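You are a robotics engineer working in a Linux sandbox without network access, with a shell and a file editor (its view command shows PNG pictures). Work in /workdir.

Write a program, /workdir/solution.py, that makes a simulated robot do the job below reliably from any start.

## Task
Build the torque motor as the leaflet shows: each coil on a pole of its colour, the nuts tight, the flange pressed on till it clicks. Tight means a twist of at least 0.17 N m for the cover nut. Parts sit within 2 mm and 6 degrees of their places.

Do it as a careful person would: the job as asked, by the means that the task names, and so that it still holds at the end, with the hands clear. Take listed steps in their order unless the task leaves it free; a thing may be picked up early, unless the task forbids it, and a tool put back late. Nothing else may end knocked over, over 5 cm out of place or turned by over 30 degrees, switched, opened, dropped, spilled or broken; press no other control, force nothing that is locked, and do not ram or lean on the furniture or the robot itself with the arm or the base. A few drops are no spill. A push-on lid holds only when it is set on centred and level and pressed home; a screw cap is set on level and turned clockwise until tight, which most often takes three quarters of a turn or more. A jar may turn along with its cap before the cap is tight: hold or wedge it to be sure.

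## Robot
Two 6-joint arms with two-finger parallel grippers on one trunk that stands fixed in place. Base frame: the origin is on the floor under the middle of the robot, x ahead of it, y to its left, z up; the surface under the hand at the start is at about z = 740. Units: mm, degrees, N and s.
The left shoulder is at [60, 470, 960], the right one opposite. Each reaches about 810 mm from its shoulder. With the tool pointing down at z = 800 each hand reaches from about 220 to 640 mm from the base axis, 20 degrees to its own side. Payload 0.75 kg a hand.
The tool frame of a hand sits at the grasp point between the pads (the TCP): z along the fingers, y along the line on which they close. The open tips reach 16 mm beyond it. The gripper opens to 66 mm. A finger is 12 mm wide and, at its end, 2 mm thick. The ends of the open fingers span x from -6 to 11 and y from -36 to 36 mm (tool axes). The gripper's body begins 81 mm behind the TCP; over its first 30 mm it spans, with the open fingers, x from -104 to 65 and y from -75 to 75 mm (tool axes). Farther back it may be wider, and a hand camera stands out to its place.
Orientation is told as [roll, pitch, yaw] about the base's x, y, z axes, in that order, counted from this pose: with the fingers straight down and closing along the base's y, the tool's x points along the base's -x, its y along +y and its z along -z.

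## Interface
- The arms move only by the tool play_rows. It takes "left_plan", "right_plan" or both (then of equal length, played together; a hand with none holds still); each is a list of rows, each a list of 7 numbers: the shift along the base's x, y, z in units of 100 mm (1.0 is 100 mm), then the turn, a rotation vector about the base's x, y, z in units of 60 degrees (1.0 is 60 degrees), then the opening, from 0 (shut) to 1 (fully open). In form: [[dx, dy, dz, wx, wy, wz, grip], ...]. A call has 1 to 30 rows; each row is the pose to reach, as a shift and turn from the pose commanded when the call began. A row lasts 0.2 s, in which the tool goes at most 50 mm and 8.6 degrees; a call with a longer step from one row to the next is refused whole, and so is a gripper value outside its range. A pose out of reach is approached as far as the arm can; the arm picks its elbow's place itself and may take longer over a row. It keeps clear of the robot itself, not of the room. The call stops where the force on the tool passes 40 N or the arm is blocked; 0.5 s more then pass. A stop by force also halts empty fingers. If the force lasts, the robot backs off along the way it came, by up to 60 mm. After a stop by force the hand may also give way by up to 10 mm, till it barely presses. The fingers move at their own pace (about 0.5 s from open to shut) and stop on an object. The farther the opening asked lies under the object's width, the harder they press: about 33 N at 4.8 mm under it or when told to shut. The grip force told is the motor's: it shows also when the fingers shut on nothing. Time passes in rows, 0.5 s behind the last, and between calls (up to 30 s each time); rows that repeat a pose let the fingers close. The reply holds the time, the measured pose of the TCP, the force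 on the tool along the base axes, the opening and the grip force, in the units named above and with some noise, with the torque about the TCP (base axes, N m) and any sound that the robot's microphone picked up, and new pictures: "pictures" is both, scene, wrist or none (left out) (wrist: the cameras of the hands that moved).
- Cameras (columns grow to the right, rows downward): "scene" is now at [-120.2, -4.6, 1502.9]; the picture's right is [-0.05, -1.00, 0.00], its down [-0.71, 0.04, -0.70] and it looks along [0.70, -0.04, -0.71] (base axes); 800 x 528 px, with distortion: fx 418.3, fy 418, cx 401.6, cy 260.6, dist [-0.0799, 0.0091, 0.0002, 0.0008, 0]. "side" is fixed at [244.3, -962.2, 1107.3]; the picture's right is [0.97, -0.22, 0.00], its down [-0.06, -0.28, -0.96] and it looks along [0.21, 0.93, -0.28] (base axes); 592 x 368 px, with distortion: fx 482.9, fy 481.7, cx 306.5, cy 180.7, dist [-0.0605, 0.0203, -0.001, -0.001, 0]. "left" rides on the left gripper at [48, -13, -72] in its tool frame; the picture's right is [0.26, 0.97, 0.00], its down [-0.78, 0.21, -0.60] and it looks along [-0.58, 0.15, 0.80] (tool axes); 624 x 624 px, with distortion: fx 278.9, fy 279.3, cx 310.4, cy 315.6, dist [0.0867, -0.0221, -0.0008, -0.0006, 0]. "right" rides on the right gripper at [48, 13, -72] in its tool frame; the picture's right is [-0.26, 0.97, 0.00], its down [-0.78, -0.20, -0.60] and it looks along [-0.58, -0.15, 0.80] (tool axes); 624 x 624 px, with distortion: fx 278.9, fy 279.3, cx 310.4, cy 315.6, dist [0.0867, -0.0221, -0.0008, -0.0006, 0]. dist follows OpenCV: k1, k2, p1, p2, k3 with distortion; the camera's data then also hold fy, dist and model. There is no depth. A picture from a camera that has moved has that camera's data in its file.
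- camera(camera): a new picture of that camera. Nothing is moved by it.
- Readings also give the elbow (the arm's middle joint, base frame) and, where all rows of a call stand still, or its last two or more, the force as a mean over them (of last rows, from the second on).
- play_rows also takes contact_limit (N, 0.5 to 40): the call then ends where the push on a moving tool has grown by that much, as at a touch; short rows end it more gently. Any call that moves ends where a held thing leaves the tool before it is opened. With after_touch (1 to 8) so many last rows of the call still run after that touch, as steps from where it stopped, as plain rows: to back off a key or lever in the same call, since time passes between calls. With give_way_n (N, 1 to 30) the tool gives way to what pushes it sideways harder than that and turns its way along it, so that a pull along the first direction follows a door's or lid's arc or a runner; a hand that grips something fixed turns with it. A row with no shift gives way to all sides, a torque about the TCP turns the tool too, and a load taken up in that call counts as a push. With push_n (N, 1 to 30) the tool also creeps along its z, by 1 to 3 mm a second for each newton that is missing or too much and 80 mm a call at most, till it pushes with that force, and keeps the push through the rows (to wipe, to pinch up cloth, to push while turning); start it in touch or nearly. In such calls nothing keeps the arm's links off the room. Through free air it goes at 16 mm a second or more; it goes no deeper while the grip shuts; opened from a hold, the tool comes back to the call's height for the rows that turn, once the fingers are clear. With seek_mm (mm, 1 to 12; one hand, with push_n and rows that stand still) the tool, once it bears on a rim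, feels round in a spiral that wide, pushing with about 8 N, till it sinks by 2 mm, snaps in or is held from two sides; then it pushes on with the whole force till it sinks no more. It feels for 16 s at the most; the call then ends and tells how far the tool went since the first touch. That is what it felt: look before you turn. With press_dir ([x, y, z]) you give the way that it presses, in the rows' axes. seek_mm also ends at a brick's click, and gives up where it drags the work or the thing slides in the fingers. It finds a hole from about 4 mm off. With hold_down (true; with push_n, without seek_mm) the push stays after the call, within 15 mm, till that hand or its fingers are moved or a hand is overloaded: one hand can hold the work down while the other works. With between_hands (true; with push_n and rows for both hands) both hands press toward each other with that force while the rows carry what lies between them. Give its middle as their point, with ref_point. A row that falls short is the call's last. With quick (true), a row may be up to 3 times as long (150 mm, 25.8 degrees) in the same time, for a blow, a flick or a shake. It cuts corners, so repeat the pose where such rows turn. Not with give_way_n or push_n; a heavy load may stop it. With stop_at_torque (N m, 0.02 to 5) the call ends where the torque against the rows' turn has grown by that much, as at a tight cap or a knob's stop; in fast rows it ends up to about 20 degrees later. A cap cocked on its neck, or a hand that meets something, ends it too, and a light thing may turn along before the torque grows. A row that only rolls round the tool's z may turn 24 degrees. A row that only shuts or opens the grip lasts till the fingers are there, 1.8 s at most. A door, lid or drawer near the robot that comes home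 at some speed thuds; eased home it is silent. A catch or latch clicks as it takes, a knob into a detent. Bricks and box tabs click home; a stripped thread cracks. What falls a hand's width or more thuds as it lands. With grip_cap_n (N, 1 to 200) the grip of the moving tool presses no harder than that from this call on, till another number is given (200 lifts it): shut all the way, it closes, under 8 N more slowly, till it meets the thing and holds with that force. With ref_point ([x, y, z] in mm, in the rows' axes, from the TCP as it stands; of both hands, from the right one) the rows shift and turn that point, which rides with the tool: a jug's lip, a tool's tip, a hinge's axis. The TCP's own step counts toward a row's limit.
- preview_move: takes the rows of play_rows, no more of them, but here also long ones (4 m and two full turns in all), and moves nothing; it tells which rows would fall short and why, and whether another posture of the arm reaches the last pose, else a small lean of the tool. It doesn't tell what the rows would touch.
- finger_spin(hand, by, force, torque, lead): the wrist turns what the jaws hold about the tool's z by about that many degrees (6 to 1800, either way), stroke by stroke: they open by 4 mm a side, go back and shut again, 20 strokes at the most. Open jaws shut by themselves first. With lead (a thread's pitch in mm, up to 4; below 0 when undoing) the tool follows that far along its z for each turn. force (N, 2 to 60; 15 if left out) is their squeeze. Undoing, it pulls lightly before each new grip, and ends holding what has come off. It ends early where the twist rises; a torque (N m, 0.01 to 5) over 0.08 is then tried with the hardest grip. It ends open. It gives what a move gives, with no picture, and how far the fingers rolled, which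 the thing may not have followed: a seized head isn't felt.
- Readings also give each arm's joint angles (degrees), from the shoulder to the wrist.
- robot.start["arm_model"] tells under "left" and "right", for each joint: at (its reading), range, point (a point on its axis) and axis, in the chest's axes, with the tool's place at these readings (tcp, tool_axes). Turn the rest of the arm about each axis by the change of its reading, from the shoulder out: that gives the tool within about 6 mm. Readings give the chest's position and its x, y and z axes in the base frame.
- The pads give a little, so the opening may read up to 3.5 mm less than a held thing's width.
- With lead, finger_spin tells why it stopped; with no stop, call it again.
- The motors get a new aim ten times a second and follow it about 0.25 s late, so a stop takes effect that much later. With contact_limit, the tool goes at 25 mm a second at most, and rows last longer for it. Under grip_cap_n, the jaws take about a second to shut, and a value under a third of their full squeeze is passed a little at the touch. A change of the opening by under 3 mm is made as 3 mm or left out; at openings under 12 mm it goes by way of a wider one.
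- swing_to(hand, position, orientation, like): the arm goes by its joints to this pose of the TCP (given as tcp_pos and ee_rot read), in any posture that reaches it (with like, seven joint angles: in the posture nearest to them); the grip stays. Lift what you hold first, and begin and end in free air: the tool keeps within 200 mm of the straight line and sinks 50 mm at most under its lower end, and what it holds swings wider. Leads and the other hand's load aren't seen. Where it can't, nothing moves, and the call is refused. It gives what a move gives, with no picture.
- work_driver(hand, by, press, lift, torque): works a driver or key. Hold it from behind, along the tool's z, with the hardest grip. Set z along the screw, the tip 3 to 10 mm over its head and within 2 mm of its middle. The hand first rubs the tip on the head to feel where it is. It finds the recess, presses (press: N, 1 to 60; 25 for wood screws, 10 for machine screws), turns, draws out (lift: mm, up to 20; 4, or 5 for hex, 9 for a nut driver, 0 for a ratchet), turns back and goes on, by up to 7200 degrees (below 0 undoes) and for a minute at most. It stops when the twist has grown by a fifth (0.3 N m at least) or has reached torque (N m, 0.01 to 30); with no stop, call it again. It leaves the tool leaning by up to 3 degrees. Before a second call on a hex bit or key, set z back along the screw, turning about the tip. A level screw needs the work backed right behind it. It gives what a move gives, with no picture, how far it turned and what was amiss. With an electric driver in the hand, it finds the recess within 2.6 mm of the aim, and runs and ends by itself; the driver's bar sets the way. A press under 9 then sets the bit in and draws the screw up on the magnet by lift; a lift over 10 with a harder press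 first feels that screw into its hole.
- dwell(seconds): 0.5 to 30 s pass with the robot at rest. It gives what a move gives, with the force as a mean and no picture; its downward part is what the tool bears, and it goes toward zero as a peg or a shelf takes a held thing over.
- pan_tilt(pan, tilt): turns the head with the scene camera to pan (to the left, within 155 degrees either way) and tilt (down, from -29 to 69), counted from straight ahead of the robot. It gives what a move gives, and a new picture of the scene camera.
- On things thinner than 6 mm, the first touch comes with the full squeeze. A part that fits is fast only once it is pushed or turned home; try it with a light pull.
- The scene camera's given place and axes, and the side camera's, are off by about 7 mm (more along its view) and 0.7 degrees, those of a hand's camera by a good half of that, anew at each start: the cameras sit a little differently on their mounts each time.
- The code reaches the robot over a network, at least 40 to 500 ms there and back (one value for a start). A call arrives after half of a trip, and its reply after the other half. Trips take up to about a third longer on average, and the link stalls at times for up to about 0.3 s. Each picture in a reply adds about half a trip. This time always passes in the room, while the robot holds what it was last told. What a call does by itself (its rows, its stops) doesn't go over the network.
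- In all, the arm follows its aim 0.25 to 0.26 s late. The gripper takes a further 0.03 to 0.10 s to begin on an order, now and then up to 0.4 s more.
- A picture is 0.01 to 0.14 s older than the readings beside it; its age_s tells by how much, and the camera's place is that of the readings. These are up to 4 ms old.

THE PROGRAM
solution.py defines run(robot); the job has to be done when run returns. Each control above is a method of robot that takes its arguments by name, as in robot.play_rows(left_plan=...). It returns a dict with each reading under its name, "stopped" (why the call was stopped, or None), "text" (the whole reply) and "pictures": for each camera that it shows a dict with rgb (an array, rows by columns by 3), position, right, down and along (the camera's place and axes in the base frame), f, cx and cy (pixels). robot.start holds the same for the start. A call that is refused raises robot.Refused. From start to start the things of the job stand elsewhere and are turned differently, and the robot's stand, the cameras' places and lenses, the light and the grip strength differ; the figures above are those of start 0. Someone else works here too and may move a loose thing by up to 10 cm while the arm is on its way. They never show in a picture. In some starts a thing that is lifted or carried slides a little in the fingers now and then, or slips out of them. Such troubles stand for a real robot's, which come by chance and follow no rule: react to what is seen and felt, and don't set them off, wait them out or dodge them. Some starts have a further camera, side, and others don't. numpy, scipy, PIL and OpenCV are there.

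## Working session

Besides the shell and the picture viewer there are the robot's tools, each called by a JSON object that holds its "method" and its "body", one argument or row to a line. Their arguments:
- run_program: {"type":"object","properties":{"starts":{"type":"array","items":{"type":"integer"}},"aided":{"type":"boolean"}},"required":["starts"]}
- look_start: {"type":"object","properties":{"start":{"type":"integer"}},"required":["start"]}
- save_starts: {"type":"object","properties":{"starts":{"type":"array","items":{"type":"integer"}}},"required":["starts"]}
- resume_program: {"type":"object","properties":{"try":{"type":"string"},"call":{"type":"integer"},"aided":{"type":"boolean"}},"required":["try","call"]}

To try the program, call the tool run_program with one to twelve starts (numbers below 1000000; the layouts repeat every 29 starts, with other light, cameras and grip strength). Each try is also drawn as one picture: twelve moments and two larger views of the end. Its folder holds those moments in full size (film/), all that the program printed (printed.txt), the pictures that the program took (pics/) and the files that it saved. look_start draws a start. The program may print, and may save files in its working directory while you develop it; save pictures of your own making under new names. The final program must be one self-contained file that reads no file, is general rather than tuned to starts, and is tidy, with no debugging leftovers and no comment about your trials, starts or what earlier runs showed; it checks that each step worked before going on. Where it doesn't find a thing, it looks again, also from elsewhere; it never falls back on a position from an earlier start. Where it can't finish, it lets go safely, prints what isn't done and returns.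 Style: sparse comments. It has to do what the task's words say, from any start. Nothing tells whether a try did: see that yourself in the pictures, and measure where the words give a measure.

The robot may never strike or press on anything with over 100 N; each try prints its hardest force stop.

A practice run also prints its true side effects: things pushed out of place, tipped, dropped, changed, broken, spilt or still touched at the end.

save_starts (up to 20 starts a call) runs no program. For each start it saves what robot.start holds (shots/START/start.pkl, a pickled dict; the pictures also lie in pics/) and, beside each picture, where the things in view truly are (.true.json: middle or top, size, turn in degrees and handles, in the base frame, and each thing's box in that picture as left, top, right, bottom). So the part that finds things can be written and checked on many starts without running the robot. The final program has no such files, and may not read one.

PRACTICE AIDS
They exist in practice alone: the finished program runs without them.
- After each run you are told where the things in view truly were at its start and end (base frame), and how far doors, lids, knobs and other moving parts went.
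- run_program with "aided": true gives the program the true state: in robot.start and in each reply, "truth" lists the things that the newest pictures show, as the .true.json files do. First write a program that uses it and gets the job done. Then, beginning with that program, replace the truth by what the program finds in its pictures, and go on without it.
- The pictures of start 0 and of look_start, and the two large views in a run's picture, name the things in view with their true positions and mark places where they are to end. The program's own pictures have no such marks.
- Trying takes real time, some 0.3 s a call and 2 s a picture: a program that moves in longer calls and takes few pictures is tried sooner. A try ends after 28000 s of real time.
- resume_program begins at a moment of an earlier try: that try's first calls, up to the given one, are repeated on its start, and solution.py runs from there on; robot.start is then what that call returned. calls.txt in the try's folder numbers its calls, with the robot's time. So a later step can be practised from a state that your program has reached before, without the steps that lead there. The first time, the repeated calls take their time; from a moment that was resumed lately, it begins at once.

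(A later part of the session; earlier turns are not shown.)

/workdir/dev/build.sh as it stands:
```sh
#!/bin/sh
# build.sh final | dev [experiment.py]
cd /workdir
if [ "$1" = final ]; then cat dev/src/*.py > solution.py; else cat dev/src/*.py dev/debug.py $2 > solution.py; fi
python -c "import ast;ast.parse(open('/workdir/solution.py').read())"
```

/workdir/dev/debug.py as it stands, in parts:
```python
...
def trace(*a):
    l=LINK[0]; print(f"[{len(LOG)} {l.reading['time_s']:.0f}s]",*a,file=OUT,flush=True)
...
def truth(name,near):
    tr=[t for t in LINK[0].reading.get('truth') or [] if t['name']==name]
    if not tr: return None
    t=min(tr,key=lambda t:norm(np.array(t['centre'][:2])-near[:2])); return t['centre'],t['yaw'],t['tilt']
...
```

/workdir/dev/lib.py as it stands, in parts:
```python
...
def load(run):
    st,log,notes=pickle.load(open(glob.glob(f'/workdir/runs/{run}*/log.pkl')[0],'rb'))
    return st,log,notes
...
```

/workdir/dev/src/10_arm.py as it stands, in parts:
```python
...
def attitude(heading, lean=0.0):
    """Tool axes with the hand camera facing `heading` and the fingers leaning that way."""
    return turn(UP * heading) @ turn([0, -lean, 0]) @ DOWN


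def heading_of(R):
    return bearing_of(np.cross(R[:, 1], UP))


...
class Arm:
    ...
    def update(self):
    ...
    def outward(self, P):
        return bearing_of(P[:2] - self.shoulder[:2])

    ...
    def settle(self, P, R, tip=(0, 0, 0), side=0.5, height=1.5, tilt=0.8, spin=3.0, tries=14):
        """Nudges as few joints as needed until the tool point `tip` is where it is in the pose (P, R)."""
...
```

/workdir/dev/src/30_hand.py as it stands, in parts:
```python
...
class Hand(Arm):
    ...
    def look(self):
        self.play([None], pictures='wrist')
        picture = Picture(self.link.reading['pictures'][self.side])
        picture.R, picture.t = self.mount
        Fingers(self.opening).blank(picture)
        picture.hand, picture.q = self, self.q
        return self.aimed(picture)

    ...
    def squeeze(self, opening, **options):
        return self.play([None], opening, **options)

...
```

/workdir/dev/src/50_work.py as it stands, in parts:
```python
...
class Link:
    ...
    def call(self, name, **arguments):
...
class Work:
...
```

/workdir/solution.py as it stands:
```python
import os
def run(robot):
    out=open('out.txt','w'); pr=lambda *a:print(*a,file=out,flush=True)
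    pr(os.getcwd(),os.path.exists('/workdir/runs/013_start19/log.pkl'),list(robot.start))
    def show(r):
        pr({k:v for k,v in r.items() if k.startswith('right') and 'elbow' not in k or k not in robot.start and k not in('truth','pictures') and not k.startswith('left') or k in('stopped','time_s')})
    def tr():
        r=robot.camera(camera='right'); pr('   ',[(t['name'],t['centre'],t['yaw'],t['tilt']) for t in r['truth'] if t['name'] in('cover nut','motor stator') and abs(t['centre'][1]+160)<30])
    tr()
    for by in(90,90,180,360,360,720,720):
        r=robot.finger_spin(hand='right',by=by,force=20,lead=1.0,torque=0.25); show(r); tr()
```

```bash
cd /workdir; cat dev/src/50_work.py; cat dev/debug.py dev/exp_seq.py dev/lib.py
```

```text
# ---------------------------------------------------------------- the work

class Link:
    """The robot with its newest readings."""

    def __init__(self, robot):
        self.robot, self.reading, self.arms = robot, dict(robot.start), []

    def call(self, name, **arguments):
        try:
            reply = getattr(self.robot, name)(**arguments)
        except self.robot.Refused as refusal:
            raise Trouble(f'{name} was refused: {refusal}')
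        self.reading.update(reply)
        for arm in self.arms:
            arm.update()
        return reply


LEANS = rad([0, 8, 16, 22, 28, 34, 40, 46])


def cover_holes(picture, R, t):
    """The cover's pose turned about its axis so that its holes match the picture."""
    yaws = rad(np.arange(0, 120, 0.75))
    scores = [search(picture, COVER_HOLES, R @ turn(UP * yaw), t, np.zeros((1, 3)))[0] for yaw in yaws]
    return R @ turn(UP * yaws[np.argmax(scores)]), max(scores)


class Work:
    def __init__(self, robot):
        self.link = Link(robot)
        self.hands = self.link.arms = [Hand(self.link, side) for side in ('left', 'right')]
        self.calibration = Calibration(self.hands)
        self.motor = Motor(self.calibration)
        self.loose = []
        self.busy = None
        self.floor = TABLE + 135

    def park(self, hand):
        hand.travel(hand.shoulder * FLAT + [250, 0, 940], attitude(0), self.floor + 20)

    def use(self, hand):
        if self.busy not in (None, hand):
            self.park(self.busy)
        self.busy = hand

    def viewpoint(self, hand, target, distance, swing=0.0, least=0.0):
        heading = hand.outward(target) + swing
        for _, P, R in hand.postures(lambda R: target - R @ [-20, 0, distance], [heading], LEANS[LEANS >= least]):
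            if P[2] > TABLE + 110 and hand.inverse(P, R) is not None:
                return P, R
        return None

    def study_stator(self, hand, near):
        self.use(hand)
        for distance, swing, least in ((170, 0, 0), (130, 0.9, 0), (130, -0.9, 0), (130, 0, 0.45), (200, 0.4, 0.2)):
            view = self.viewpoint(hand, on_table(near) + 30 * UP, distance, swing, least)
            if view is None:
                continue
            hand.travel(*view, self.floor)
            picture = hand.look()
            fit = find_stator(picture, near, 36, self.motor.shape())
            if fit.support < 0.5:
                continue
            if not self.calibration.places:
                self.calibration.places.append(np.r_[fit.t[:2], bearing_of(fit.R[:, 0])])
            thirds = np.round(wrap(bearing_of(self.motor.R[:, 0]) - bearing_of(fit.R[:, 0])) / rad(120))
            fit.R = fit.R @ turn(UP * thirds * rad(120))
            self.calibration.add(picture, fit, True)
            self.calibration.solve()
            near = self.motor.t

    def obstacles(self, but=None):
        parts = [(*xy, r, TABLE + z0, TABLE + z1) for kind, xy in self.loose if xy is not but for r, z0, z1 in kind.body]
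        return self.motor.solids() + parts

    def best_posture(self, hand, point, opening, solids, leans, headings=None):
        """The cheapest clear pose with the grip point at `point`, as (cost, P, R), or None."""
        if headings is None:
            headings = hand.outward(point) + rad(np.arange(-120, 121, 10))
        points, options = hand.points_of(opening), []
        solids = [s for s in solids if np.hypot(*(point[:2] - s[:2])) < 170 + s[2]]
        for cost, P, R in hand.postures(lambda R: point - R @ GRIP_POINT, headings, leans):
            room = clearance(points @ R.T + P, solids)
            if room > 0.5:
                options.append((cost + 25 / min(room, 10) + abs(wrap(heading_of(R) - hand.outward(P))), P, R))
        for cost, P, R in sorted(options, key=lambda o: o[0])[:12]:
            q = hand.inverse(P, R)
            if q is not None and q[4] > rad(12):
                return cost, P, R
        return None

    def locate(self, picture, kind, near, reach):
        shifts = grid(span(reach, 1), span(reach, 1), [-3, 0, 3])
        scores = search(picture, kind.shape, EYE, on_table(near), shifts)
        return Fit(picture, kind.shape, EYE, on_table(near) + shifts[scores.argmax()], [2, 2, 3, 0.6, 0.6, 0.01])

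    def pick(self, hand, kind, near, R):
        opening = min(kind.width + 12, FULL_OPEN)
        over = lambda t, z: t + UP * z - R @ GRIP_POINT
        hand.travel(over(on_table(near), kind.height + 35), R, self.floor, opening=FULL_OPEN)
        picture = hand.look()
        fit = self.locate(picture, kind, near, 14)
        if fit.support < 0.4:
            raise Trouble(f'the {kind.name} is not there')
        part_R = cover_holes(picture, fit.R, fit.t)[0] if kind is COVER else EYE
        hand.go((over(fit.t, kind.height + 12), R), opening=opening)
        hand.settle(over(fit.t, kind.height + 12), R, GRIP_POINT, side=1.5, height=4, tilt=1.5, tries=6)
        hand.go((over(fit.t, kind.grip + 1), R), speed=8)
        hand.settle(over(fit.t, kind.grip), R, GRIP_POINT, side=1.0, height=1.2, tilt=1.0, tries=8)
        hand.squeeze(0)
        t = (fit.t - hand.P) @ hand.R
        hand.held = hand.R.T @ part_R, t - [0, t[1], 0]
        hand.go((hand.P + 25 * UP, R), speed=8)
        self.calibration.add(picture, fit, False)
        self.calibration.solve()

    def in_hand(self, hand, kind, picture):
        R, t = hand.R @ hand.held[0], hand.P + hand.R @ hand.held[1]
        shifts = grid(span(4, 1), [0], span(4, 1)) @ hand.R.T
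        t = t + shifts[search(picture, kind.shape, R, t, shifts).argmax()]
        fit = Fit(picture, kind.shape, R, t, [1.5, 0.7, 1.5, 1.5, 3, 0.01], axes=hand.R, pivot=UP * kind.grip)
        hand.held = hand.R.T @ fit.R, (fit.t - hand.P) @ hand.R
        return fit

    def sight_motor(self, picture, masks=()):
        shifts = grid(span(4, 1), span(4, 1), span(3, 1.5))
        shape = self.motor.shape(masks)
        t = self.motor.t + shifts[search(picture, shape, self.motor.R, self.motor.t, shifts).argmax()]
        return Fit(picture, shape, self.motor.R, t, [1.5, 1.5, 1.5, 0.4, 0.4, 0.4], reaches=(3, 2, 2), pivot=UP * 40)

    def holding_pose(self, hand, point, R):
        """The pose near the attitude R in which the held part stands upright with its foot at `point`."""
        R = righting(R @ hand.held[0][:, 2]) @ R
        return point - R @ hand.held[1], R

    def insert(self, hand, kind, seat, R):
        hand.travel(*self.holding_pose(hand, self.motor.t + self.motor.R @ seat + UP * (kind.peg + 8), R), self.floor)
        picture = hand.look()
        part = self.in_hand(hand, kind, picture)
        x, y, z = (part.t - self.motor.t) @ self.motor.R
        motor = self.sight_motor(picture, [(x, y, r + 1, z + z0, z + z1) for r, z0, z1 in kind.body if r < 80])
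        at = lambda height: motor.t + motor.R @ (seat + UP * height)
        if kind is COVER:
            R = hand.R
            R = turn(UP * wrap(bearing_of(motor.R[:, 0]) - bearing_of((R @ hand.held[0])[:, 0]), rad(120))) @ R
        foot = lambda: (hand.P + hand.R @ hand.held[1] - at(0)) @ motor.R
        hand.settle(*self.holding_pose(hand, at(kind.peg + 2.5), R), hand.held[1], spin=0.6 if kind is COVER else 3)
        trace('over', foot())
        hand.go(self.holding_pose(hand, at(kind.peg - 5), R), speed=4, learn=False)
        trace('in', foot())
        if foot()[2] > kind.peg - 3:
            hand.go(self.holding_pose(hand, at(kind.peg - 10), R), speed=2, learn=False)
            trace('in2', foot())
        if foot()[2] > kind.peg - 3:
            hand.go(self.holding_pose(hand, at(kind.peg + 8), R), speed=8, learn=False)
            return False
        hand.go(self.holding_pose(hand, at(kind.seat - 4), R), speed=4, learn=False)
        trace('home', foot())
        return True

    def release(self, hand, kind):
        hand.follow([hand.q], learn=False)
        hand.squeeze(kind.width + 5)
        hand.held = None
        hand.go((hand.P + UP * 30, hand.R), speed=10)


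# ======== development only
import pickle, time, traceback
np.set_printoptions(precision=2,suppress=True,linewidth=200)
LOG=[]; NOTES=[]; OUT=open('out.txt','w'); LINK=[None]
def trace(*a):
    l=LINK[0]; print(f"[{len(LOG)} {l.reading['time_s']:.0f}s]",*a,file=OUT,flush=True)
_call=Link.call
def _logged(self,name,**kw):
    LINK[0]=self; r=_call(self,name,**kw); 
    LOG.append((name,kw,r,[(a.q.copy(),a.offsets.copy(),a.sag.copy()) for a in self.arms]))
    if r.get('stopped'): trace('STOPPED',r['stopped'][:160])
    extra={k:v for k,v in r.items() if k not in self.robot.start and k not in('truth','taken') and 'mean force' not in k and 'joints allow' not in k}
    if extra: trace('REPLY',extra)
    return r
Link.call=_logged
_fit=Fit.__init__
def _fitted(self,picture,shape,R,t,*a,**k):
    _fit(self,picture,shape,R,t,*a,**k); self.picture=picture; self.shape=shape
Fit.__init__=_fitted
def show(fit,tag):
    p=fit.picture; P=placed(p,fit.shape,fit.R,fit.t)[0]; u=p.project(P); u=u[sample(p.free,u)>.99]
    NOTES.append((len(LOG)-1,tag,getattr(p,'index',None),u.astype(np.float32),fit.R,fit.t,p.R,p.t,fit.support))
def truth(name,near):
    tr=[t for t in LINK[0].reading.get('truth') or [] if t['name']==name]
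    if not tr: return None
    t=min(tr,key=lambda t:norm(np.array(t['centre'][:2])-near[:2])); return t['centre'],t['yaw'],t['tilt']
def wrapfit(owner,name,tag):
    f=getattr(owner,name) if owner else globals()[name]
    def g(*a,**k):
        fit=f(*a,**k)
        if fit is not None:
            kind=[x for x in a if isinstance(x,Kind)]; nm=kind[0].name if kind else 'motor stator'
            show(fit,tag+' '+nm); trace(f'  {tag} {nm} t',fit.t,'tilt',deg(rotvec(righting(fit.R[:,2]).T))[:2],f'yaw {deg(bearing_of(fit.R[:,0])):.1f} sup {fit.support:.2f}/{fit.count}',truth(nm,fit.t) or '')
        return fit
    setattr(owner,name,g) if owner else globals().__setitem__(name,g)
wrapfit(None,'find_stator','find'); wrapfit(Work,'locate','locate'); wrapfit(Work,'in_hand','held'); wrapfit(Work,'sight_motor','sight')
_look=Hand.look
def _looked(self,*a,**k):
    p=_look(self,*a,**k); p.index=(len(LOG)-1,self.side); return p
Hand.look=_looked
_settle=Arm.settle
def _settled(self,P,R,tip=(0,0,0),**k):
    n=len(LOG); ok=_settle(self,P,R,tip,**k); trace('  settle',ok,len(LOG)-n,self.P+self.R@tip-P-R@tip,deg(rotvec(self.R@R.T))); return ok
Arm.settle=_settled
def dump(robot):
    for e in LOG:
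        for p in e[2].get('pictures',{}).values(): p['rgb']=cv2.imencode('.png',p['rgb'])[1]
    pickle.dump((robot.start,LOG,NOTES),open('log.pkl','wb'))
_run=globals().get('run')
def run(robot):
    t0=time.time()
    try: (globals().get('experiment') or _run)(robot)
    except Exception: traceback.print_exc(file=OUT); traceback.print_exc(limit=-2)
    finally: trace('real time',time.time()-t0,'cpu',time.process_time()); dump(robot)
def experiment(robot):
    w=Work(robot); LINK[0]=w.link; L,R=w.hands; KINDS={k.name:k for k in COILS+[BEARING,ROTOR,COVER,NUT,FLANGE]}
    for h in w.hands: w.park(h)
    tr=w.link.call('camera',camera='scene')['truth']; st=[t for t in tr if t['name']=='motor stator'][0]
    w.loose=[(KINDS[t['name']],np.array(t['centre'][:2])) for t in tr if t['name'] in KINDS]
    for h in (R,L): w.study_stator(h,np.array(st['centre'][:2])+[8,-10]); trace(h.side,'offsets',deg(h.offsets),w.calibration.places[-1])
    k0=int(np.round((rad(st['yaw'])-w.calibration.places[-1][2])/rad(60)))
    jobs=[(COILS[c],POLES[(k0+c+3*j)%6]) for c in range(3) for j in range(2)]+[(BEARING,CENTRE),(ROTOR,CENTRE),(COVER,CENTRE)]+[(NUT,s) for s in STUDS]
    for kind,seat in jobs:
        opts=[]
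        for h in w.hands:
            for i,(k,xy) in enumerate(w.loose):
                if k is not kind: continue
                for lean in LEANS:
                    a=w.best_posture(h,on_table(xy)+UP*kind.grip,min(66,kind.width+12),w.obstacles(xy),[lean])
                    b=a and w.best_posture(h,w.motor.t+w.motor.R@seat+UP*(kind.seat+kind.grip),kind.width+5,w.motor.solids(),[lean])
                    if b: opts.append((a[0]+b[0],h,i,a,b,lean)); break
        if not opts: trace('skip',kind.name); continue
        _,h,i,a,b,lean=min(opts,key=lambda o:o[0]); xy=w.loose.pop(i)[1]; trace('=====',kind.name,h.side,'lean',deg(lean),xy)
        w.use(h); w.pick(h,kind,xy,a[2]); trace('gripped',h.opening,h.held[1])
        Rb=b[2]
        if kind is COVER: Rb=turn(UP*wrap(w.calibration.places[-1][2]-bearing_of((Rb@h.held[0])[:,0]),rad(120)))@Rb
        for attempt in range(3):
            ok=w.insert(h,kind,seat,Rb)
            if ok: break
        h.look(); trace('before release',truth(kind.name,h.P),h.held[1])
        if kind is NUT: return
        w.release(h,kind); h.look(); trace('RESULT',ok,truth(kind.name,h.P),w.motor.t+w.motor.R@seat); w.motor.fitted.append((kind,seat))
import glob,pickle,sys
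for _f in sorted(glob.glob('/workdir/dev/src/*.py')): exec(compile(open(_f).read(),_f,'exec'))
np.set_printoptions(precision=2,suppress=True,linewidth=200)
def overlay(pic,items,sc=2,col=(255,0,255)):
    im=cv2.resize((pic.rgb[...,::-1]*255).astype(np.uint8),None,fx=sc,fy=sc,interpolation=cv2.INTER_CUBIC)
    for shape,R,t in items:
        u=pic.project(placed(pic,shape,R,t)[0]); u=u[sample(pic.free,u)>.99]
        for x in u: cv2.circle(im,tuple(np.round((x+.5)*sc-.5).astype(int).tolist()),1,col,-1)
    return im
def cut(pic,im,t,half,size=400):
    sc=im.shape[0]/pic.rgb.shape[0]; u=pic.project(np.array(t,float))*sc; h=half*pic.focal[0]/((t-pic.t)@pic.R[:,2])*sc
    M=np.array([[size/2/h,0,size/2-u[0]*size/2/h],[0,size/2/h,size/2-u[1]*size/2/h]])
    return cv2.warpAffine(im,M,(size,size),flags=cv2.INTER_CUBIC)
def montage(ims,n,f='/tmp/c.png'):
    ims=list(ims)+[ims[0]*0]*(-len(ims)%n); cv2.imwrite(f,np.vstack([np.hstack(ims[i:i+n]) for i in range(0,len(ims),n)]))
def load(run):
    st,log,notes=pickle.load(open(glob.glob(f'/workdir/runs/{run}*/log.pkl')[0],'rb'))
    return st,log,notes
def pic_of(log,i,side):
    d=dict(log[i][2]['pictures'][side]); d['rgb']=cv2.imdecode(d['rgb'],1); return d
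def notes_montage(run,sel,n=4,size=380,half=None,f='/tmp/c.png'):
    st,log,notes=load(run); ims=[]
    for i,tag,idx,u,R,t,pR,pt,sup in notes:
        if not sel(i,tag): continue
        im=cv2.resize(pic_of(log,*idx)['rgb'][...,::-1],None,fx=3,fy=3,interpolation=cv2.INTER_CUBIC)
        c=(u.min(0)+u.max(0))/2*3 if len(u) else np.array([936,700]); h=(half or max(np.ptp(u,axis=0).max()*.62,40) if len(u) else 300)*3
        M=np.array([[size/2/h,0,size/2-c[0]*size/2/h],[0,size/2/h,size/2-c[1]*size/2/h]]); im=cv2.warpAffine(cv2.GaussianBlur(im,(0,0),max(h/size*.8,.1)),M,(size,size))
        for x in ((u+.5)*3-.5)@M[:,:2].T+M[:,2]: cv2.circle(im,tuple(np.round(x*16).astype(int).tolist()),12,(255,0,255),-1,cv2.LINE_AA,4)
        cv2.putText(im,f'{i} {tag} {sup:.2f}',(3,14),0,.5,(255,255,255),1); ims.append(im)
    montage(ims,n,f)
```

View /workdir/start0/pics/000_scene.png

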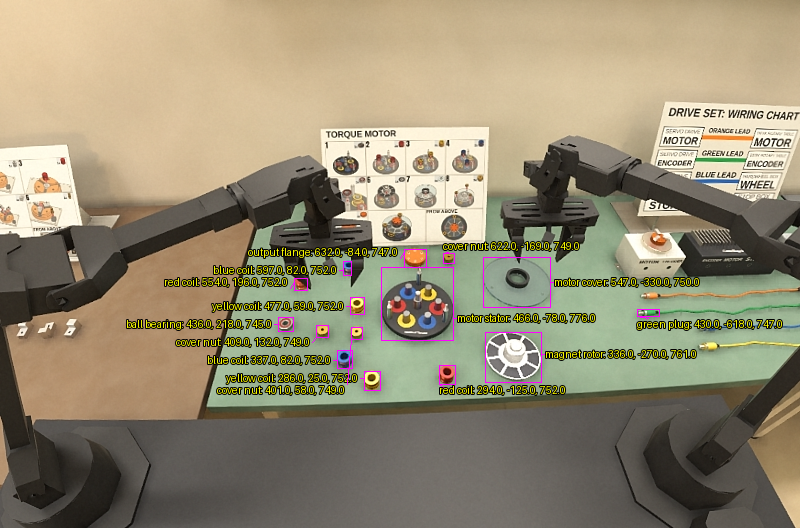

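```bash
cd /workdir; sed -n '/^def experiment/,$p' solution.py; cat runs/014_start19/out.txt | cut -c1-260 | tail -40; ls runs; tail -5 runs/013_start19/calls.txt | cut -c1-200
```

```text
/workdir/runs/014_start19 True ['stopped', 'text', 'time_s', 'left_tcp_pos', 'left_ee_rot', 'left_force', 'left_mean force', 'left_ft_torque', 'left_opening', 'left_grip_force', 'left_joint angles', 'left_elbow', 'right_tcp_pos', 'right_ee_rot', 'right_force',
    [('motor stator', [474.0, -159.0, 776.0], 97.0, 0), ('cover nut', [404.0, -168.0, 816.0], -1.0, 0)]
{'stopped': None, 'time_s': 360.8, 'right_tcp_pos': [402.4, -163.2, 820.2], 'right_ee_rot': [0.0, -0.2, -52.4], 'right_force': [-4.1, -5.0, 0.3], 'right_mean force': [-4.35, -4.72, -0.73], 'right_ft_torque': [0.15, -0.02, -0.02], 'right_opening': 37.2, 'right_
    [('motor stator', [474.0, -159.0, 776.0], 97.0, 0), ('cover nut', [404.0, -168.0, 816.0], -111.0, 0)]
{'stopped': None, 'time_s': 390.0, 'right_tcp_pos': [402.7, -165.9, 819.4], 'right_ee_rot': [-0.5, -0.3, -107.2], 'right_force': [4.0, 2.6, 0.6], 'right_mean force': [4.43, 3.93, 0.38], 'right_ft_torque': [-0.05, 0.19, 0.0], 'right_opening': 36.2, 'right_grip_
    [('motor stator', [474.0, -159.0, 776.0], 98.0, 0), ('cover nut', [404.0, -169.0, 816.0], 162.0, 0)]
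{'stopped': None, 'time_s': 406.8, 'right_tcp_pos': [403.4, -163.6, 819.1], 'right_ee_rot': [-0.4, -0.1, -107.2], 'right_force': [1.1, 1.1, 1.2], 'right_mean force': [-0.72, -0.21, 0.93], 'right_ft_torque': [-0.17, 0.29, 0.03], 'right_opening': 35.0, 'right_gr
    [('motor stator', [474.0, -159.0, 776.0], 98.0, 0), ('cover nut', [404.0, -169.0, 815.0], -18.0, 0)]
{'stopped': 'the arm has no room for the strokes', 'time_s': 428.1, 'right_tcp_pos': [404.1, -163.4, 818.6], 'right_ee_rot': [-1.8, 0.1, -135.5], 'right_force': [-0.5, 1.9, -0.4], 'right_ft_torque': [-0.05, -0.18, 0.03], 'right_opening': 22.3, 'right_grip_forc
    [('motor stator', [474.0, -159.0, 776.0], 98.0, 0), ('cover nut', [404.0, -169.0, 815.0], -21.0, 0)]
{'stopped': 'the arm has no room for the strokes', 'time_s': 453.6, 'right_tcp_pos': [403.3, -164.6, 819.1], 'right_ee_rot': [-2.6, -0.1, -136.4], 'right_force': [-3.0, -0.2, 0.0], 'right_ft_torque': [0.05, -0.29, 0.08], 'right_opening': 22.3, 'right_grip_forc
    [('motor stator', [473.0, -159.0, 776.0], 98.0, 0), ('cover nut', [404.0, -169.0, 815.0], -23.0, 0)]
{'stopped': 'the arm has no room for the strokes', 'time_s': 485.8, 'right_tcp_pos': [403.1, -164.8, 819.0], 'right_ee_rot': [-2.3, 0.5, -125.1], 'right_force': [4.9, 3.0, 0.7], 'right_ft_torque': [-0.15, 0.31, 0.0], 'right_opening': 22.1, 'right_grip_force': 
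    [('motor stator', [473.0, -159.0, 776.0], 98.0, 0), ('cover nut', [404.0, -169.0, 815.0], -26.0, 0)]
{'stopped': 'the force on the tool changed by as much as was asked; the commanded pose is now the measured one', 'time_s': 543.6, 'right_tcp_pos': [406.5, -162.7, 823.5], 'right_ee_rot': [-2.4, 1.9, -98.7], 'right_force': [0.7, 1.3, 2.1], 'right_ft_torque': [0
    [('motor stator', [473.0, -159.0, 776.0], 98.0, 0), ('cover nut', [404.0, -168.0, 815.0], 154.0, 0)]
003_start0
004_start0
005_start0
005_start3
006_start0
007_start0
008_start12
009_start12
010_start0
011_start0
012_start0
013_start19
014_start19
231 332.0 s play_rows
232 332.9 s play_rows
233 333.9 s play_rows
234 335.2 s play_rows
235 336.0 s play_rows
```

```bash
cd /workdir; python - <<'E'
import pickle,numpy as np
L=pickle.load(open('dev/layouts.pkl','rb'))
import collections
print(L[19][0])
for s in range(29):
    st=[t for t in L[s] if t['name']=='motor stator'][0]
    c=np.array(st['centre'][:2]); y=np.radians(st['yaw'])
    studs=[c+70*np.array([np.cos(y+np.pi/2+k*2*np.pi/3),np.sin(y+np.pi/2+k*2*np.pi/3)]) for k in range(3)]
    d=[min(np.hypot(*(p-[60,470])),np.hypot(*(p-[60,-470]))) for p in studs]
    print(s,c,st['yaw'],np.round(d), 'centre',round(min(np.hypot(*(c-[60,470])),np.hypot(*(c-[60,-470])))), len(L[s]))
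E
```

```text
{'name': 'motor stator', 'centre': [474.0, -159.0, 776.0], 'size': [164.0, 164.0, 73.0], 'yaw': 97.0, 'tilt': 0, 'foot_top_z': [740.0, 813.0], 'box': [310, 173, 390, 243]}
0 [466. -78.] -96.0 [612. 592. 496.] centre 564 14
1 [519. -97.] 3.0 [635. 522. 623.] centre 591 14
2 [472. 111.] -83.0 [596. 478. 572.] centre 546 14
3 [491. 113.] -89.0 [614. 494. 577.] centre 560 14
4 [473. -68.] -89.0 [629. 596. 510.] centre 576 14
5 [488. -39.] -91.0 [658. 596. 540.] centre 607 14
6 [ 581. -113.] 163.0 [579. 697. 625.] centre 632 14
7 [449.  96.] -88.0 [591. 472. 563.] centre 540 14
8 [460. -53.] -89.0 [629. 589. 510.] centre 578 14
9 [ 564. -126.] 86.0 [557. 604. 676.] centre 610 14
10 [ 468. -118.] 176.0 [492. 607. 525.] centre 539 14
11 [540. -31.] -85.0 [707. 625. 586.] centre 650 14
12 [504.  20.] 77.0 [574. 628. 633.] centre 632 14
13 [453. 175.] -98.0 [554. 433. 495.] centre 491 14
14 [535.  16.] -138.0 [679. 630. 620.] centre 657 14
15 [585. -50.] -159.0 [655. 735. 627.] centre 672 14
16 [433. -58.] 79.0 [523. 526. 626.] centre 556 14
17 [ 462. -144.] -94.0 [571. 538. 451.] centre 518 14
18 [512. 134.] 176.0 [604. 599. 493.] centre 563 14
19 [ 474. -159.] 97.0 [458. 523. 579.] centre 518 14
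20 [486.  24.] -85.0 [663. 548. 585.] centre 617 14
21 [535.  63.] -90.0 [680. 560. 642.] centre 626 14
22 [615. -68.] 4.0 [722. 615. 721.] centre 685 14
23 [462. -26.] -43.0 [633. 568. 566.] centre 599 14
24 [ 475. -201.] -89.0 [555. 502. 434.] centre 495 14
25 [571.  -4.] -11.0 [663. 628. 703.] centre 692 14
26 [ 518. -167.] -92.0 [608. 560. 486.] centre 549 14
27 [501.   2.] -83.0 [687. 574. 581.] centre 643 14
28 [465.  22.] -90.0 [653. 536. 568.] centre 604 14
```

```bash
cd /workdir; cat >> dev/debug.py <<'E'
def restore(robot,run,call):
    st,log,notes=pickle.load(open(f'/workdir/runs/{run}/log.pkl','rb'))
    now=robot.start; robot.start=st; w=Work(robot); robot.start=now; w.link.reading.update(now); LINK[0]=w.link
    for h,(q,o,s) in zip(w.hands,log[call-1][3]):
        h.offsets,h.sag=o,s; h.update()
        h.grip=([1.0]+[e[1][h.side+'_plan'][-1][6] for e in log[:call] if h.side+'_plan' in e[1]])[-1]
    return w
E
cat > /tmp/exp.py <<'E'
def experiment(robot):
    w=restore(robot,'013_start19',235); h=w.hands[1]
    def tr(tag,look=True):
        r=w.link.reading; s=f"{tag} P{h.P} hd {deg(heading_of(h.R)):.0f} j6 {deg(h.q[5]):.1f} op {h.opening} F{r['right_force']} T{r['right_ft_torque']}"
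        if look: h.look(); s+=str(truth('cover nut',h.P))
        trace(s)
    tr('start'); c=h.P+h.R@GRIP_POINT
    h.squeeze(36); c=c+UP*6
    out=h.outward(c)
    pose=lambda a,z=0:(c+UP*z-attitude(out+rad(a))@GRIP_POINT,attitude(out+rad(a)))
    for k in range(14):
        z=-min(k*0.4,4.5)
        h.go(pose(0,z),pose(80,z)); h.settle(*pose(80,z),GRIP_POINT,side=1,tries=4); h.squeeze(0); tr('shut',False)
        h.go(*[pose(a,z) for a in (40,0,-40,-80)]); tr('turned')
        h.squeeze(36)
E
dev/build.sh dev /tmp/exp.py
```

```text
(no output)
```

{"method": "resume_program", "body": {
  "try": "013_start19",
  "call": 235,
  "aided": true
}}

```text
start 19: the program ran to its end; ended at 548 s after 88 calls; force stops 0; side effects: none; picture: runs/015_start19/film.png
truly, at the start (base frame, mm): motor stator middle [474.0, -159.0, 776.0], turned 97.0 degrees; red coil middle [577.0, 33.0, 752.0], turned -144.0 degrees; yellow coil middle [427.0, 30.0, 752.0], turned -31.0 degrees; blue coil middle [330.0, 215.0, 752.0], turned 22.0 degrees; red coil middle [591.0, -27.0, 752.0], turned -149.0 degrees; yellow coil middle [605.0, -171.0, 752.0], turned -61.0 degrees; blue coil middle [416.0, 147.0, 752.0], turned -81.0 degrees; ball bearing middle [617.0, 175.0, 745.0], turned -80.0 degrees; magnet rotor middle [362.0, -406.0, 761.0], turned -176.0 degrees; motor cover middle [537.0, -362.0, 750.0], turned -100.0 degrees; output flange middle [493.0, 201.0, 747.0], turned -129.0 degrees; cover nut middle [353.0, 7.0, 749.0], turned 15.0 degrees; cover nut middle [362.0, 65.0, 749.0], turned -58.0 degrees; cover nut middle [500.0, 6.0, 749.0], turned 0.0 degrees
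truly, at the end (base frame, mm): motor stator middle [475.0, -158.0, 776.0], turned 96.0 degrees; red coil middle [480.0, -204.0, 768.0], turned -136.0 degrees; yellow coil middle [433.0, -139.0, 768.0], turned -42.0 degrees; blue coil middle [330.0, 215.0, 752.0], turned 22.0 degrees; red coil middle [469.0, -112.0, 768.0], turned 176.0 degrees; blue coil middle [437.0, -185.0, 768.0], turned -74.0 degrees; ball bearing middle [617.0, 175.0, 745.0], turned -80.0 degrees; magnet rotor middle [474.0, -158.0, 803.0], turned -151.0 degrees; motor cover middle [474.0, -158.0, 806.0], turned -24.0 degrees; output flange middle [493.0, 201.0, 747.0], turned -129.0 degrees; cover nut middle [405.0, -166.0, 811.0], turned -76.0 degrees; cover nut middle [362.0, 65.0, 749.0], turned -58.0 degrees; cover nut middle [500.0, 6.0, 749.0], turned 0.0 degrees; leaflet middle [751.0, -176.0, 873.0], turned -88.0 degrees; small impeller middle [535.0, 740.0, 770.0], turned -90.0 degrees
```

```bash
cd /workdir; grep -v settle runs/015_start19/out.txt | cut -c1-220
```

```text
[2 339s] start P[ 400.56 -161.28  824.66] hd 42 j6 5.5 op 23.5 F[4.1, 2.5, 14.9] T[-0.38, 0.36, 0.01]([404.0, -168.0, 817.0], -1.0, 0)
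[5 344s] shut P[ 395.49 -162.    830.89] hd 123 j6 -73.1 op 23.5 F[3.5, 3.0, 0.6] T[-0.08, 0.03, -0.02]
[7 350s] turned P[ 398.99 -166.09  830.84] hd -37 j6 86.1 op 23.5 F[7.8, 6.1, -1.4] T[0.02, 0.2, 0.02]([404.0, -168.0, 816.0], -161.0, 0)
[10 358s] shut P[ 395.41 -162.3   829.72] hd 122 j6 -73.1 op 23.8 F[5.6, 6.4, -0.3] T[-0.24, 0.22, -0.04]
[12 364s] turned P[ 398.45 -165.96  829.3 ] hd -37 j6 86.1 op 23.5 F[9.9, 8.1, 0.1] T[-0.04, 0.24, 0.03]([404.0, -168.0, 816.0], 40.0, 0)
[15 372s] shut P[ 395.8  -162.59  829.41] hd 123 j6 -73.3 op 23.5 F[4.2, 5.0, 0.1] T[-0.26, 0.16, 0.02]
[17 379s] turned P[ 398.8  -165.61  829.01] hd -38 j6 86.4 op 23.5 F[6.0, 5.5, 1.0] T[0.15, -0.1, 0.03]([404.0, -168.0, 816.0], -120.0, 0)
[20 386s] shut P[ 395.51 -162.2   829.41] hd 122 j6 -73.1 op 23.8 F[7.3, 7.1, 0.4] T[-0.31, 0.33, -0.01]
[22 393s] turned P[ 398.81 -165.49  829.11] hd -38 j6 86.3 op 23.8 F[4.2, 2.5, -0.2] T[0.36, -0.19, 0.02]([405.0, -167.0, 815.0], 81.0, 0)
[25 400s] shut P[ 395.83 -162.3   829.38] hd 123 j6 -73.4 op 23.5 F[3.1, 2.6, -0.3] T[-0.11, -0.03, 0.03]
[27 407s] turned P[ 398.51 -165.1   829.01] hd -37 j6 86.2 op 23.5 F[6.8, 5.2, 0.2] T[0.06, 0.17, 0.08]([405.0, -167.0, 815.0], -78.0, 0)
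[31 415s] shut P[ 395.81 -161.38  829.71] hd 122 j6 -72.9 op 24.0 F[-13.4, -11.3, 0.6] T[0.4, -0.33, -0.07]
[33 422s] turned P[ 398.9  -164.56  829.08] hd -38 j6 86.4 op 24.0 F[10.7, 10.2, -2.6] T[-0.21, 0.43, 0.02]([405.0, -167.0, 814.0], 123.0, 0)
[39 432s] shut P[ 396.05 -161.4   828.47] hd 122 j6 -72.8 op 23.5 F[-11.5, -9.4, 4.2] T[0.27, -0.28, 0.0]
[41 438s] turned P[ 398.81 -164.23  828.43] hd -37 j6 86.1 op 23.5 F[5.7, 6.6, -3.0] T[-0.05, 0.03, 0.1]([405.0, -166.0, 814.0], -36.0, 0)
[47 449s] shut P[ 396.55 -161.82  827.59] hd 122 j6 -72.8 op 24.0 F[-0.7, -0.9, 0.5] T[0.21, -0.07, 0.01]
[49 455s] turned P[ 398.22 -163.79  827.4 ] hd -37 j6 86.0 op 24.0 F[7.0, 7.9, 0.2] T[0.04, 0.11, 0.03]([405.0, -166.0, 813.0], 164.0, 0)
[53 464s] shut P[ 396.51 -161.63  827.38] hd 122 j6 -73.0 op 23.5 F[-6.6, -7.1, 0.7] T[0.3, -0.19, -0.01]
[55 470s] turned P[ 398.22 -163.41  827.14] hd -37 j6 86.1 op 23.5 F[8.4, 8.4, -3.7] T[0.02, 0.12, 0.07]([405.0, -166.0, 813.0], 2.0, 0)
[60 480s] shut P[ 396.8  -161.73  826.73] hd 122 j6 -73.0 op 23.8 F[-5.7, -4.8, 0.5] T[0.09, -0.33, -0.01]
[62 486s] turned P[ 398.06 -163.25  826.71] hd -38 j6 86.5 op 23.8 F[3.8, 3.6, -4.6] T[0.21, -0.08, 0.01]([405.0, -166.0, 812.0], -159.0, 0)
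[67 496s] shut P[ 396.71 -161.58  827.52] hd 122 j6 -73.0 op 23.5 F[-6.4, -5.7, 0.2] T[0.25, -0.27, 0.0]
[69 502s] turned P[ 398.41 -163.35  827.41] hd -38 j6 86.3 op 23.5 F[8.8, 10.5, -2.2] T[-0.31, 0.44, -0.02]([405.0, -166.0, 812.0], 42.0, 0)
[72 510s] shut P[ 396.72 -161.72  826.49] hd 122 j6 -73.1 op 23.5 F[8.7, 8.0, 0.2] T[-0.09, 0.38, -0.01]
[74 516s] turned P[ 398.12 -162.78  826.12] hd -37 j6 86.4 op 23.5 F[9.1, 8.9, 1.3] T[-0.07, 0.33, 0.01]([405.0, -166.0, 812.0], -118.0, 0)
[79 526s] shut P[ 397.1  -162.05  826.27] hd 122 j6 -72.8 op 23.8 F[5.3, 4.8, 0.2] T[-0.35, 0.27, 0.01]
[81 532s] turned P[ 397.56 -162.46  826.01] hd -38 j6 86.5 op 23.8 F[11.1, 11.8, -0.2] T[-0.28, 0.4, 0.0]([405.0, -166.0, 811.0], 83.0, 0)
[85 540s] shut P[ 396.92 -161.89  826.8 ] hd 122 j6 -72.9 op 23.3 F[-3.4, -3.7, 0.7] T[0.44, -0.42, 0.0]
[87 547s] turned P[ 397.82 -162.56  826.51] hd -37 j6 86.3 op 23.5 F[7.3, 9.8, 0.4] T[-0.09, 0.36, -0.04]([405.0, -166.0, 811.0], -76.0, 0)
[88 548s] real time 287.4733917713165 cpu 3.448257854
```

```bash
cd /workdir; cat > /tmp/exp.py <<'E'
def experiment(robot):
    w=restore(robot,'013_start19',235); h=w.hands[1]; h.grip=36/66
    def tr(tag,look=True):
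        r=w.link.reading; s=f"{tag} P{h.P} hd {deg(heading_of(h.R)):.1f} j6 {deg(h.q[5]):.1f} op {h.opening} G{r['right_grip_force']} F{r['right_force']} T{r['right_ft_torque']}"
        if look: s+=str(truth('cover nut',h.P))
        trace(s)
    c=np.array([397.4,-162.3,815.0])
    out=h.outward(c)
    pose=lambda a,z=0:(c+UP*z-attitude(out+rad(a))@[0,0,11],attitude(out+rad(a)))
    for k in range(3):
        h.go(pose(0),pose(80)); h.settle(*pose(80),GRIP_POINT,side=1,tries=4); h.squeeze(0); tr('shut',False)
        for a in range(60,-81,-20):
            h.go(pose(a),learn=False,pictures='wrist'); tr(f'turned {out*57.3+a:.1f}')
        h.squeeze(36)
E
dev/build.sh dev /tmp/exp.py
```

```text
(no output)
```

{"method": "resume_program", "body": {
  "try": "015_start19",
  "call": 88,
  "aided": true
}}

```text
start 19: the program ran to its end; ended at 195 s after 35 calls; force stops 0; side effects: none; picture: runs/016_start19/film.png
truly, at the start (base frame, mm): motor stator middle [474.0, -159.0, 776.0], turned 97.0 degrees; red coil middle [577.0, 33.0, 752.0], turned -144.0 degrees; yellow coil middle [427.0, 30.0, 752.0], turned -31.0 degrees; blue coil middle [330.0, 215.0, 752.0], turned 22.0 degrees; red coil middle [591.0, -27.0, 752.0], turned -149.0 degrees; yellow coil middle [605.0, -171.0, 752.0], turned -61.0 degrees; blue coil middle [416.0, 147.0, 752.0], turned -81.0 degrees; ball bearing middle [617.0, 175.0, 745.0], turned -80.0 degrees; magnet rotor middle [362.0, -406.0, 761.0], turned -176.0 degrees; motor cover middle [537.0, -362.0, 750.0], turned -100.0 degrees; output flange middle [493.0, 201.0, 747.0], turned -129.0 degrees; cover nut middle [353.0, 7.0, 749.0], turned 15.0 degrees; cover nut middle [362.0, 65.0, 749.0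], turned -58.0 degrees; cover nut middle [500.0, 6.0, 749.0], turned 0.0 degrees
truly, at the end (base frame, mm): motor stator middle [474.0, -158.0, 776.0], turned 96.0 degrees; red coil middle [479.0, -204.0, 768.0], turned -136.0 degrees; yellow coil middle [427.0, 30.0, 752.0], turned -31.0 degrees; blue coil middle [330.0, 215.0, 752.0], turned 22.0 degrees; red coil middle [469.0, -113.0, 768.0], turned 176.0 degrees; yellow coil middle [605.0, -171.0, 752.0], turned -61.0 degrees; blue coil middle [416.0, 147.0, 752.0], turned -81.0 degrees; ball bearing middle [617.0, 175.0, 745.0], turned -80.0 degrees; magnet rotor middle [362.0, -406.0, 761.0], turned -176.0 degrees; motor cover middle [537.0, -362.0, 750.0], turned -100.0 degrees; output flange middle [493.0, 201.0, 747.0], turned -129.0 degrees; cover nut middle [353.0, 7.0, 749.0], turned 15.0 degrees; cover nut middle [362.0, 65.0, 749.0], turned -58.0 degrees; cover nut middle [500.0, 6.0, 749.0], turned 0.0 degrees; leaflet middle [751.0, -176.0, 873.0], turned -88.0 degrees; small impeller middle [535.0, 740.0, 770.0], turned -90.0 degrees
```

```bash
cd /workdir; grep -v settle runs/016_start19/out.txt | cut -c1-220; head -3 runs/015_start19/calls.txt; tail -2 runs/015_start19/calls.txt
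```

```text
[4 146s] shut P[ 396.12 -163.41  825.1 ] hd 122.4 j6 -73.2 op 5.3 G33.4 F[-7.8, -7.0, 6.9] T[0.17, -0.15, -0.01]
[5 147s] turned 102.4 P[ 395.91 -163.29  825.32] hd 103.1 j6 -53.9 op 5.3 G33.1 F[5.7, 5.6, -5.1] T[-0.3, 0.22, 0.14]([353.0, 7.0, 749.0], 15.0, 0)
[6 149s] turned 82.4 P[ 395.95 -162.5   825.21] hd 83.0 j6 -33.8 op 5.3 G32.7 F[4.6, 5.6, -4.7] T[-0.29, 0.23, 0.09]([353.0, 7.0, 749.0], 15.0, 0)
[7 150s] turned 62.4 P[ 396.25 -162.2   825.39] hd 62.6 j6 -13.4 op 5.3 G32.8 F[3.3, 4.5, -6.0] T[-0.09, 0.14, 0.04]([353.0, 7.0, 749.0], 15.0, 0)
[8 152s] turned 42.4 P[ 396.73 -162.4   825.57] hd 42.7 j6 6.5 op 5.3 G33.3 F[5.8, 4.9, -5.8] T[-0.11, 0.33, 0.0]([353.0, 7.0, 749.0], 15.0, 0)
[9 153s] turned 22.4 P[ 397.37 -162.68  825.66] hd 22.7 j6 26.4 op 5.3 G33.0 F[2.8, 1.8, -1.3] T[-0.21, 0.26, 0.05]([353.0, 7.0, 749.0], 15.0, 0)
[10 154s] turned 2.4 P[ 397.97 -163.09  825.54] hd 2.7 j6 46.5 op 5.3 G32.8 F[1.0, 0.5, -0.9] T[0.14, 0.01, 0.0]([353.0, 7.0, 749.0], 15.0, 0)
[11 156s] turned -17.6 P[ 397.89 -164.06  825.58] hd -17.1 j6 66.3 op 5.3 G32.8 F[4.7, 1.7, -8.8] T[0.0, -0.11, 0.14]([353.0, 7.0, 749.0], 15.0, 0)
[12 157s] turned -37.6 P[ 398.2  -164.91  825.78] hd -37.0 j6 86.2 op 5.3 G33.1 F[2.2, -1.4, 2.1] T[-0.03, -0.04, 0.09]([353.0, 7.0, 749.0], 15.0, 0)
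[15 165s] shut P[ 395.85 -162.58  825.81] hd 122.4 j6 -73.2 op 5.3 G33.4 F[-3.7, -3.7, 0.3] T[0.14, -0.14, 0.04]
[16 166s] turned 102.4 P[ 396.04 -163.11  825.9 ] hd 103.0 j6 -53.7 op 5.3 G32.6 F[-9.1, -7.2, -0.5] T[0.05, -0.16, 0.11]([353.0, 7.0, 749.0], 15.0, 0)
[17 167s] turned 82.4 P[ 395.94 -162.69  826.  ] hd 82.6 j6 -33.4 op 5.3 G33.3 F[-9.4, -7.0, -3.3] T[0.06, 0.0, 0.03]([353.0, 7.0, 749.0], 15.0, 0)
[18 169s] turned 62.4 P[ 396.26 -162.08  825.99] hd 63.0 j6 -13.8 op 5.3 G32.9 F[0.8, 3.7, -0.2] T[-0.22, 0.27, 0.05]([353.0, 7.0, 749.0], 15.0, 0)
[19 170s] turned 42.4 P[ 396.85 -162.18  826.05] hd 43.1 j6 6.0 op 5.3 G33.6 F[-3.9, -1.3, 0.0] T[0.03, -0.11, 0.1]([353.0, 7.0, 749.0], 15.0, 0)
[20 172s] turned 22.4 P[ 397.27 -162.39  826.07] hd 22.8 j6 26.4 op 5.3 G32.9 F[-8.5, -7.9, 1.7] T[-0.03, 0.05, 0.04]([353.0, 7.0, 749.0], 15.0, 0)
[21 173s] turned 2.4 P[ 397.65 -162.67  826.27] hd 2.7 j6 46.2 op 5.3 G33.2 F[0.7, 0.9, 1.1] T[-0.05, 0.04, 0.0]([353.0, 7.0, 749.0], 15.0, 0)
[22 174s] turned -17.6 P[ 398.42 -163.32  825.97] hd -17.3 j6 66.4 op 5.3 G33.1 F[-1.1, -2.8, 0.6] T[0.26, -0.14, 0.04]([353.0, 7.0, 749.0], 15.0, 0)
[23 176s] turned -37.6 P[ 398.46 -164.5   826.24] hd -37.3 j6 86.3 op 5.3 G33.5 F[2.5, 0.0, 0.1] T[-0.04, -0.06, 0.12]([353.0, 7.0, 749.0], 15.0, 0)
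[26 184s] shut P[ 396.71 -163.1   826.47] hd 122.4 j6 -73.2 op 5.3 G32.6 F[-3.5, -2.2, 0.0] T[0.11, -0.04, -0.01]
[27 185s] turned 102.4 P[ 396.41 -162.96  826.48] hd 103.1 j6 -54.0 op 5.3 G33.5 F[-4.3, -3.7, 0.5] T[-0.02, -0.18, 0.16]([353.0, 7.0, 749.0], 15.0, 0)
[28 186s] turned 82.4 P[ 396.32 -162.6   826.38] hd 82.7 j6 -33.4 op 5.3 G32.7 F[-2.9, -2.5, 7.6] T[-0.19, 0.37, -0.01]([353.0, 7.0, 749.0], 15.0, 0)
[29 187s] turned 62.4 P[ 396.24 -161.97  826.57] hd 63.2 j6 -14.0 op 5.3 G33.3 F[0.4, 1.1, 0.4] T[-0.32, 0.16, 0.08]([353.0, 7.0, 749.0], 15.0, 0)
[30 189s] turned 42.4 P[ 396.78 -161.79  826.45] hd 43.1 j6 6.0 op 5.3 G32.5 F[0.5, 1.0, 5.9] T[-0.11, 0.21, 0.04]([353.0, 7.0, 749.0], 15.0, 0)
[31 190s] turned 22.4 P[ 397.47 -161.91  826.43] hd 22.7 j6 26.6 op 5.3 G33.5 F[-5.3, -3.8, 3.5] T[0.21, -0.02, 0.03]([353.0, 7.0, 749.0], 15.0, 0)
[32 192s] turned 2.4 P[ 397.65 -162.38  826.46] hd 2.7 j6 46.3 op 5.3 G32.5 F[2.9, 3.3, -0.2] T[-0.09, 0.15, 0.02]([353.0, 7.0, 749.0], 15.0, 0)
[33 193s] turned -17.6 P[ 398.13 -162.92  826.34] hd -17.3 j6 66.6 op 5.3 G33.4 F[-1.8, -2.8, 0.6] T[0.32, -0.16, 0.06]([353.0, 7.0, 749.0], 15.0, 0)
[34 194s] turned -37.6 P[ 398.54 -164.1   826.45] hd -37.2 j6 86.2 op 5.3 G33.0 F[-1.0, -1.9, 0.2] T[0.11, -0.25, 0.12]([353.0, 7.0, 749.0], 15.0, 0)
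[35 195s] real time 96.81676030158997 cpu 2.25999323
1 1.6 s swing_to
2 4.5 s play_rows
3 5.4 s swing_to
322 546.7 s play_rows
323 547.9 s play_rows
```

```bash
cd /workdir; cat > /tmp/exp.py <<'E'
def experiment(robot):
    w=restore(robot,'013_start19',235); h=w.hands[1]
    def tr(tag,look=True):
        r=w.link.reading; s=f"{tag} P{h.P} j6 {deg(h.q[5]):.1f} op {h.opening} G{r['right_grip_force']} F{r['right_force']} T{r['right_ft_torque']}"
        if look: s+=str(truth('cover nut',h.P))
        trace(s)
    h.squeeze(36)
    c=np.array([397.4,-162.3,818.0])
    out=h.outward(c)
    pose=lambda a,z=0:(c+UP*z-attitude(out+rad(a))@[0,0,11],attitude(out+rad(a)))
    h.go(pose(0),pose(120)); h.settle(*pose(120),GRIP_POINT,side=1,tries=4)
    def roll(a,g):
        v=h.aim[1][:,2]*a/60; return [0,0,0,*v.tolist(),g]
    for k in range(8):
        rows=[roll(0,0)]+[roll(a,0) for a in np.arange(23,254,23)]+[roll(253,.5)]+[roll(a,.5) for a in np.arange(230,-1,-23)]
        w.link.call('play_rows',right_plan=rows,pictures='wrist'); tr('stroke')
        if k%3==2: h.grip=.5; h.go(pose(120,-k*.6))
    h.grip=.5
    for k in range(3):
        h.go(pose(120,-5)); h.squeeze(0); tr('shut',False)
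        for a in range(100,-121,-20):
            h.go(pose(a,-5),learn=False,pictures='wrist'); tr(f'turned {-a+out*57.3-41.5+6.7:.0f}')
        h.squeeze(34); h.go(pose(0,-5))
E
dev/build.sh dev /tmp/exp.py
```

```text
(no output)
```

{"method": "resume_program", "body": {
  "try": "013_start19",
  "call": 235,
  "aided": true
}}

```text
start 19: the program ran to its end; ended at 478 s after 67 calls; force stops 1, the hardest at 50 N; side effects: motor nut is still touched; picture: runs/017_start19/film.png
truly, at the start (base frame, mm): motor stator middle [474.0, -159.0, 776.0], turned 97.0 degrees; red coil middle [577.0, 33.0, 752.0], turned -144.0 degrees; yellow coil middle [427.0, 30.0, 752.0], turned -31.0 degrees; blue coil middle [330.0, 215.0, 752.0], turned 22.0 degrees; red coil middle [591.0, -27.0, 752.0], turned -149.0 degrees; yellow coil middle [605.0, -171.0, 752.0], turned -61.0 degrees; blue coil middle [416.0, 147.0, 752.0], turned -81.0 degrees; ball bearing middle [617.0, 175.0, 745.0], turned -80.0 degrees; magnet rotor middle [362.0, -406.0, 761.0], turned -176.0 degrees; motor cover middle [537.0, -362.0, 750.0], turned -100.0 degrees; output flange middle [493.0, 201.0, 747.0], turned -129.0 degrees; cover nut middle [353.0, 7.0, 749.0], turned 15.0 degrees; cover nut middle [362.0, 65.0, 749.0], turned -58.0 degrees; cover nut middle [500.0, 6.0, 749.0], turned 0.0 degrees
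truly, at the end (base frame, mm): motor stator middle [478.0, -149.0, 776.0], turned 88.0 degrees; red coil middle [476.0, -194.0, 768.0], turned -145.0 degrees; yellow coil middle [439.0, -124.0, 768.0], turned -50.0 degrees; blue coil middle [330.0, 215.0, 752.0], turned 22.0 degrees; red coil middle [480.0, -103.0, 768.0], turned 168.0 degrees; blue coil middle [438.0, -170.0, 768.0], turned -83.0 degrees; ball bearing middle [617.0, 175.0, 745.0], turned -80.0 degrees; magnet rotor middle [478.0, -149.0, 803.0], turned -160.0 degrees; motor cover middle [479.0, -149.0, 806.0], turned -32.0 degrees; output flange middle [493.0, 201.0, 747.0], turned -129.0 degrees; cover nut middle [408.0, -146.0, 810.0], turned -34.0 degrees; cover nut middle [362.0, 65.0, 749.0], turned -58.0 degrees; cover nut middle [500.0, 6.0, 749.0], turned 0.0 degrees; leaflet middle [751.0, -176.0, 873.0], turned -88.0 degrees; small impeller middle [535.0, 740.0, 770.0], turned -90.0 degrees
```

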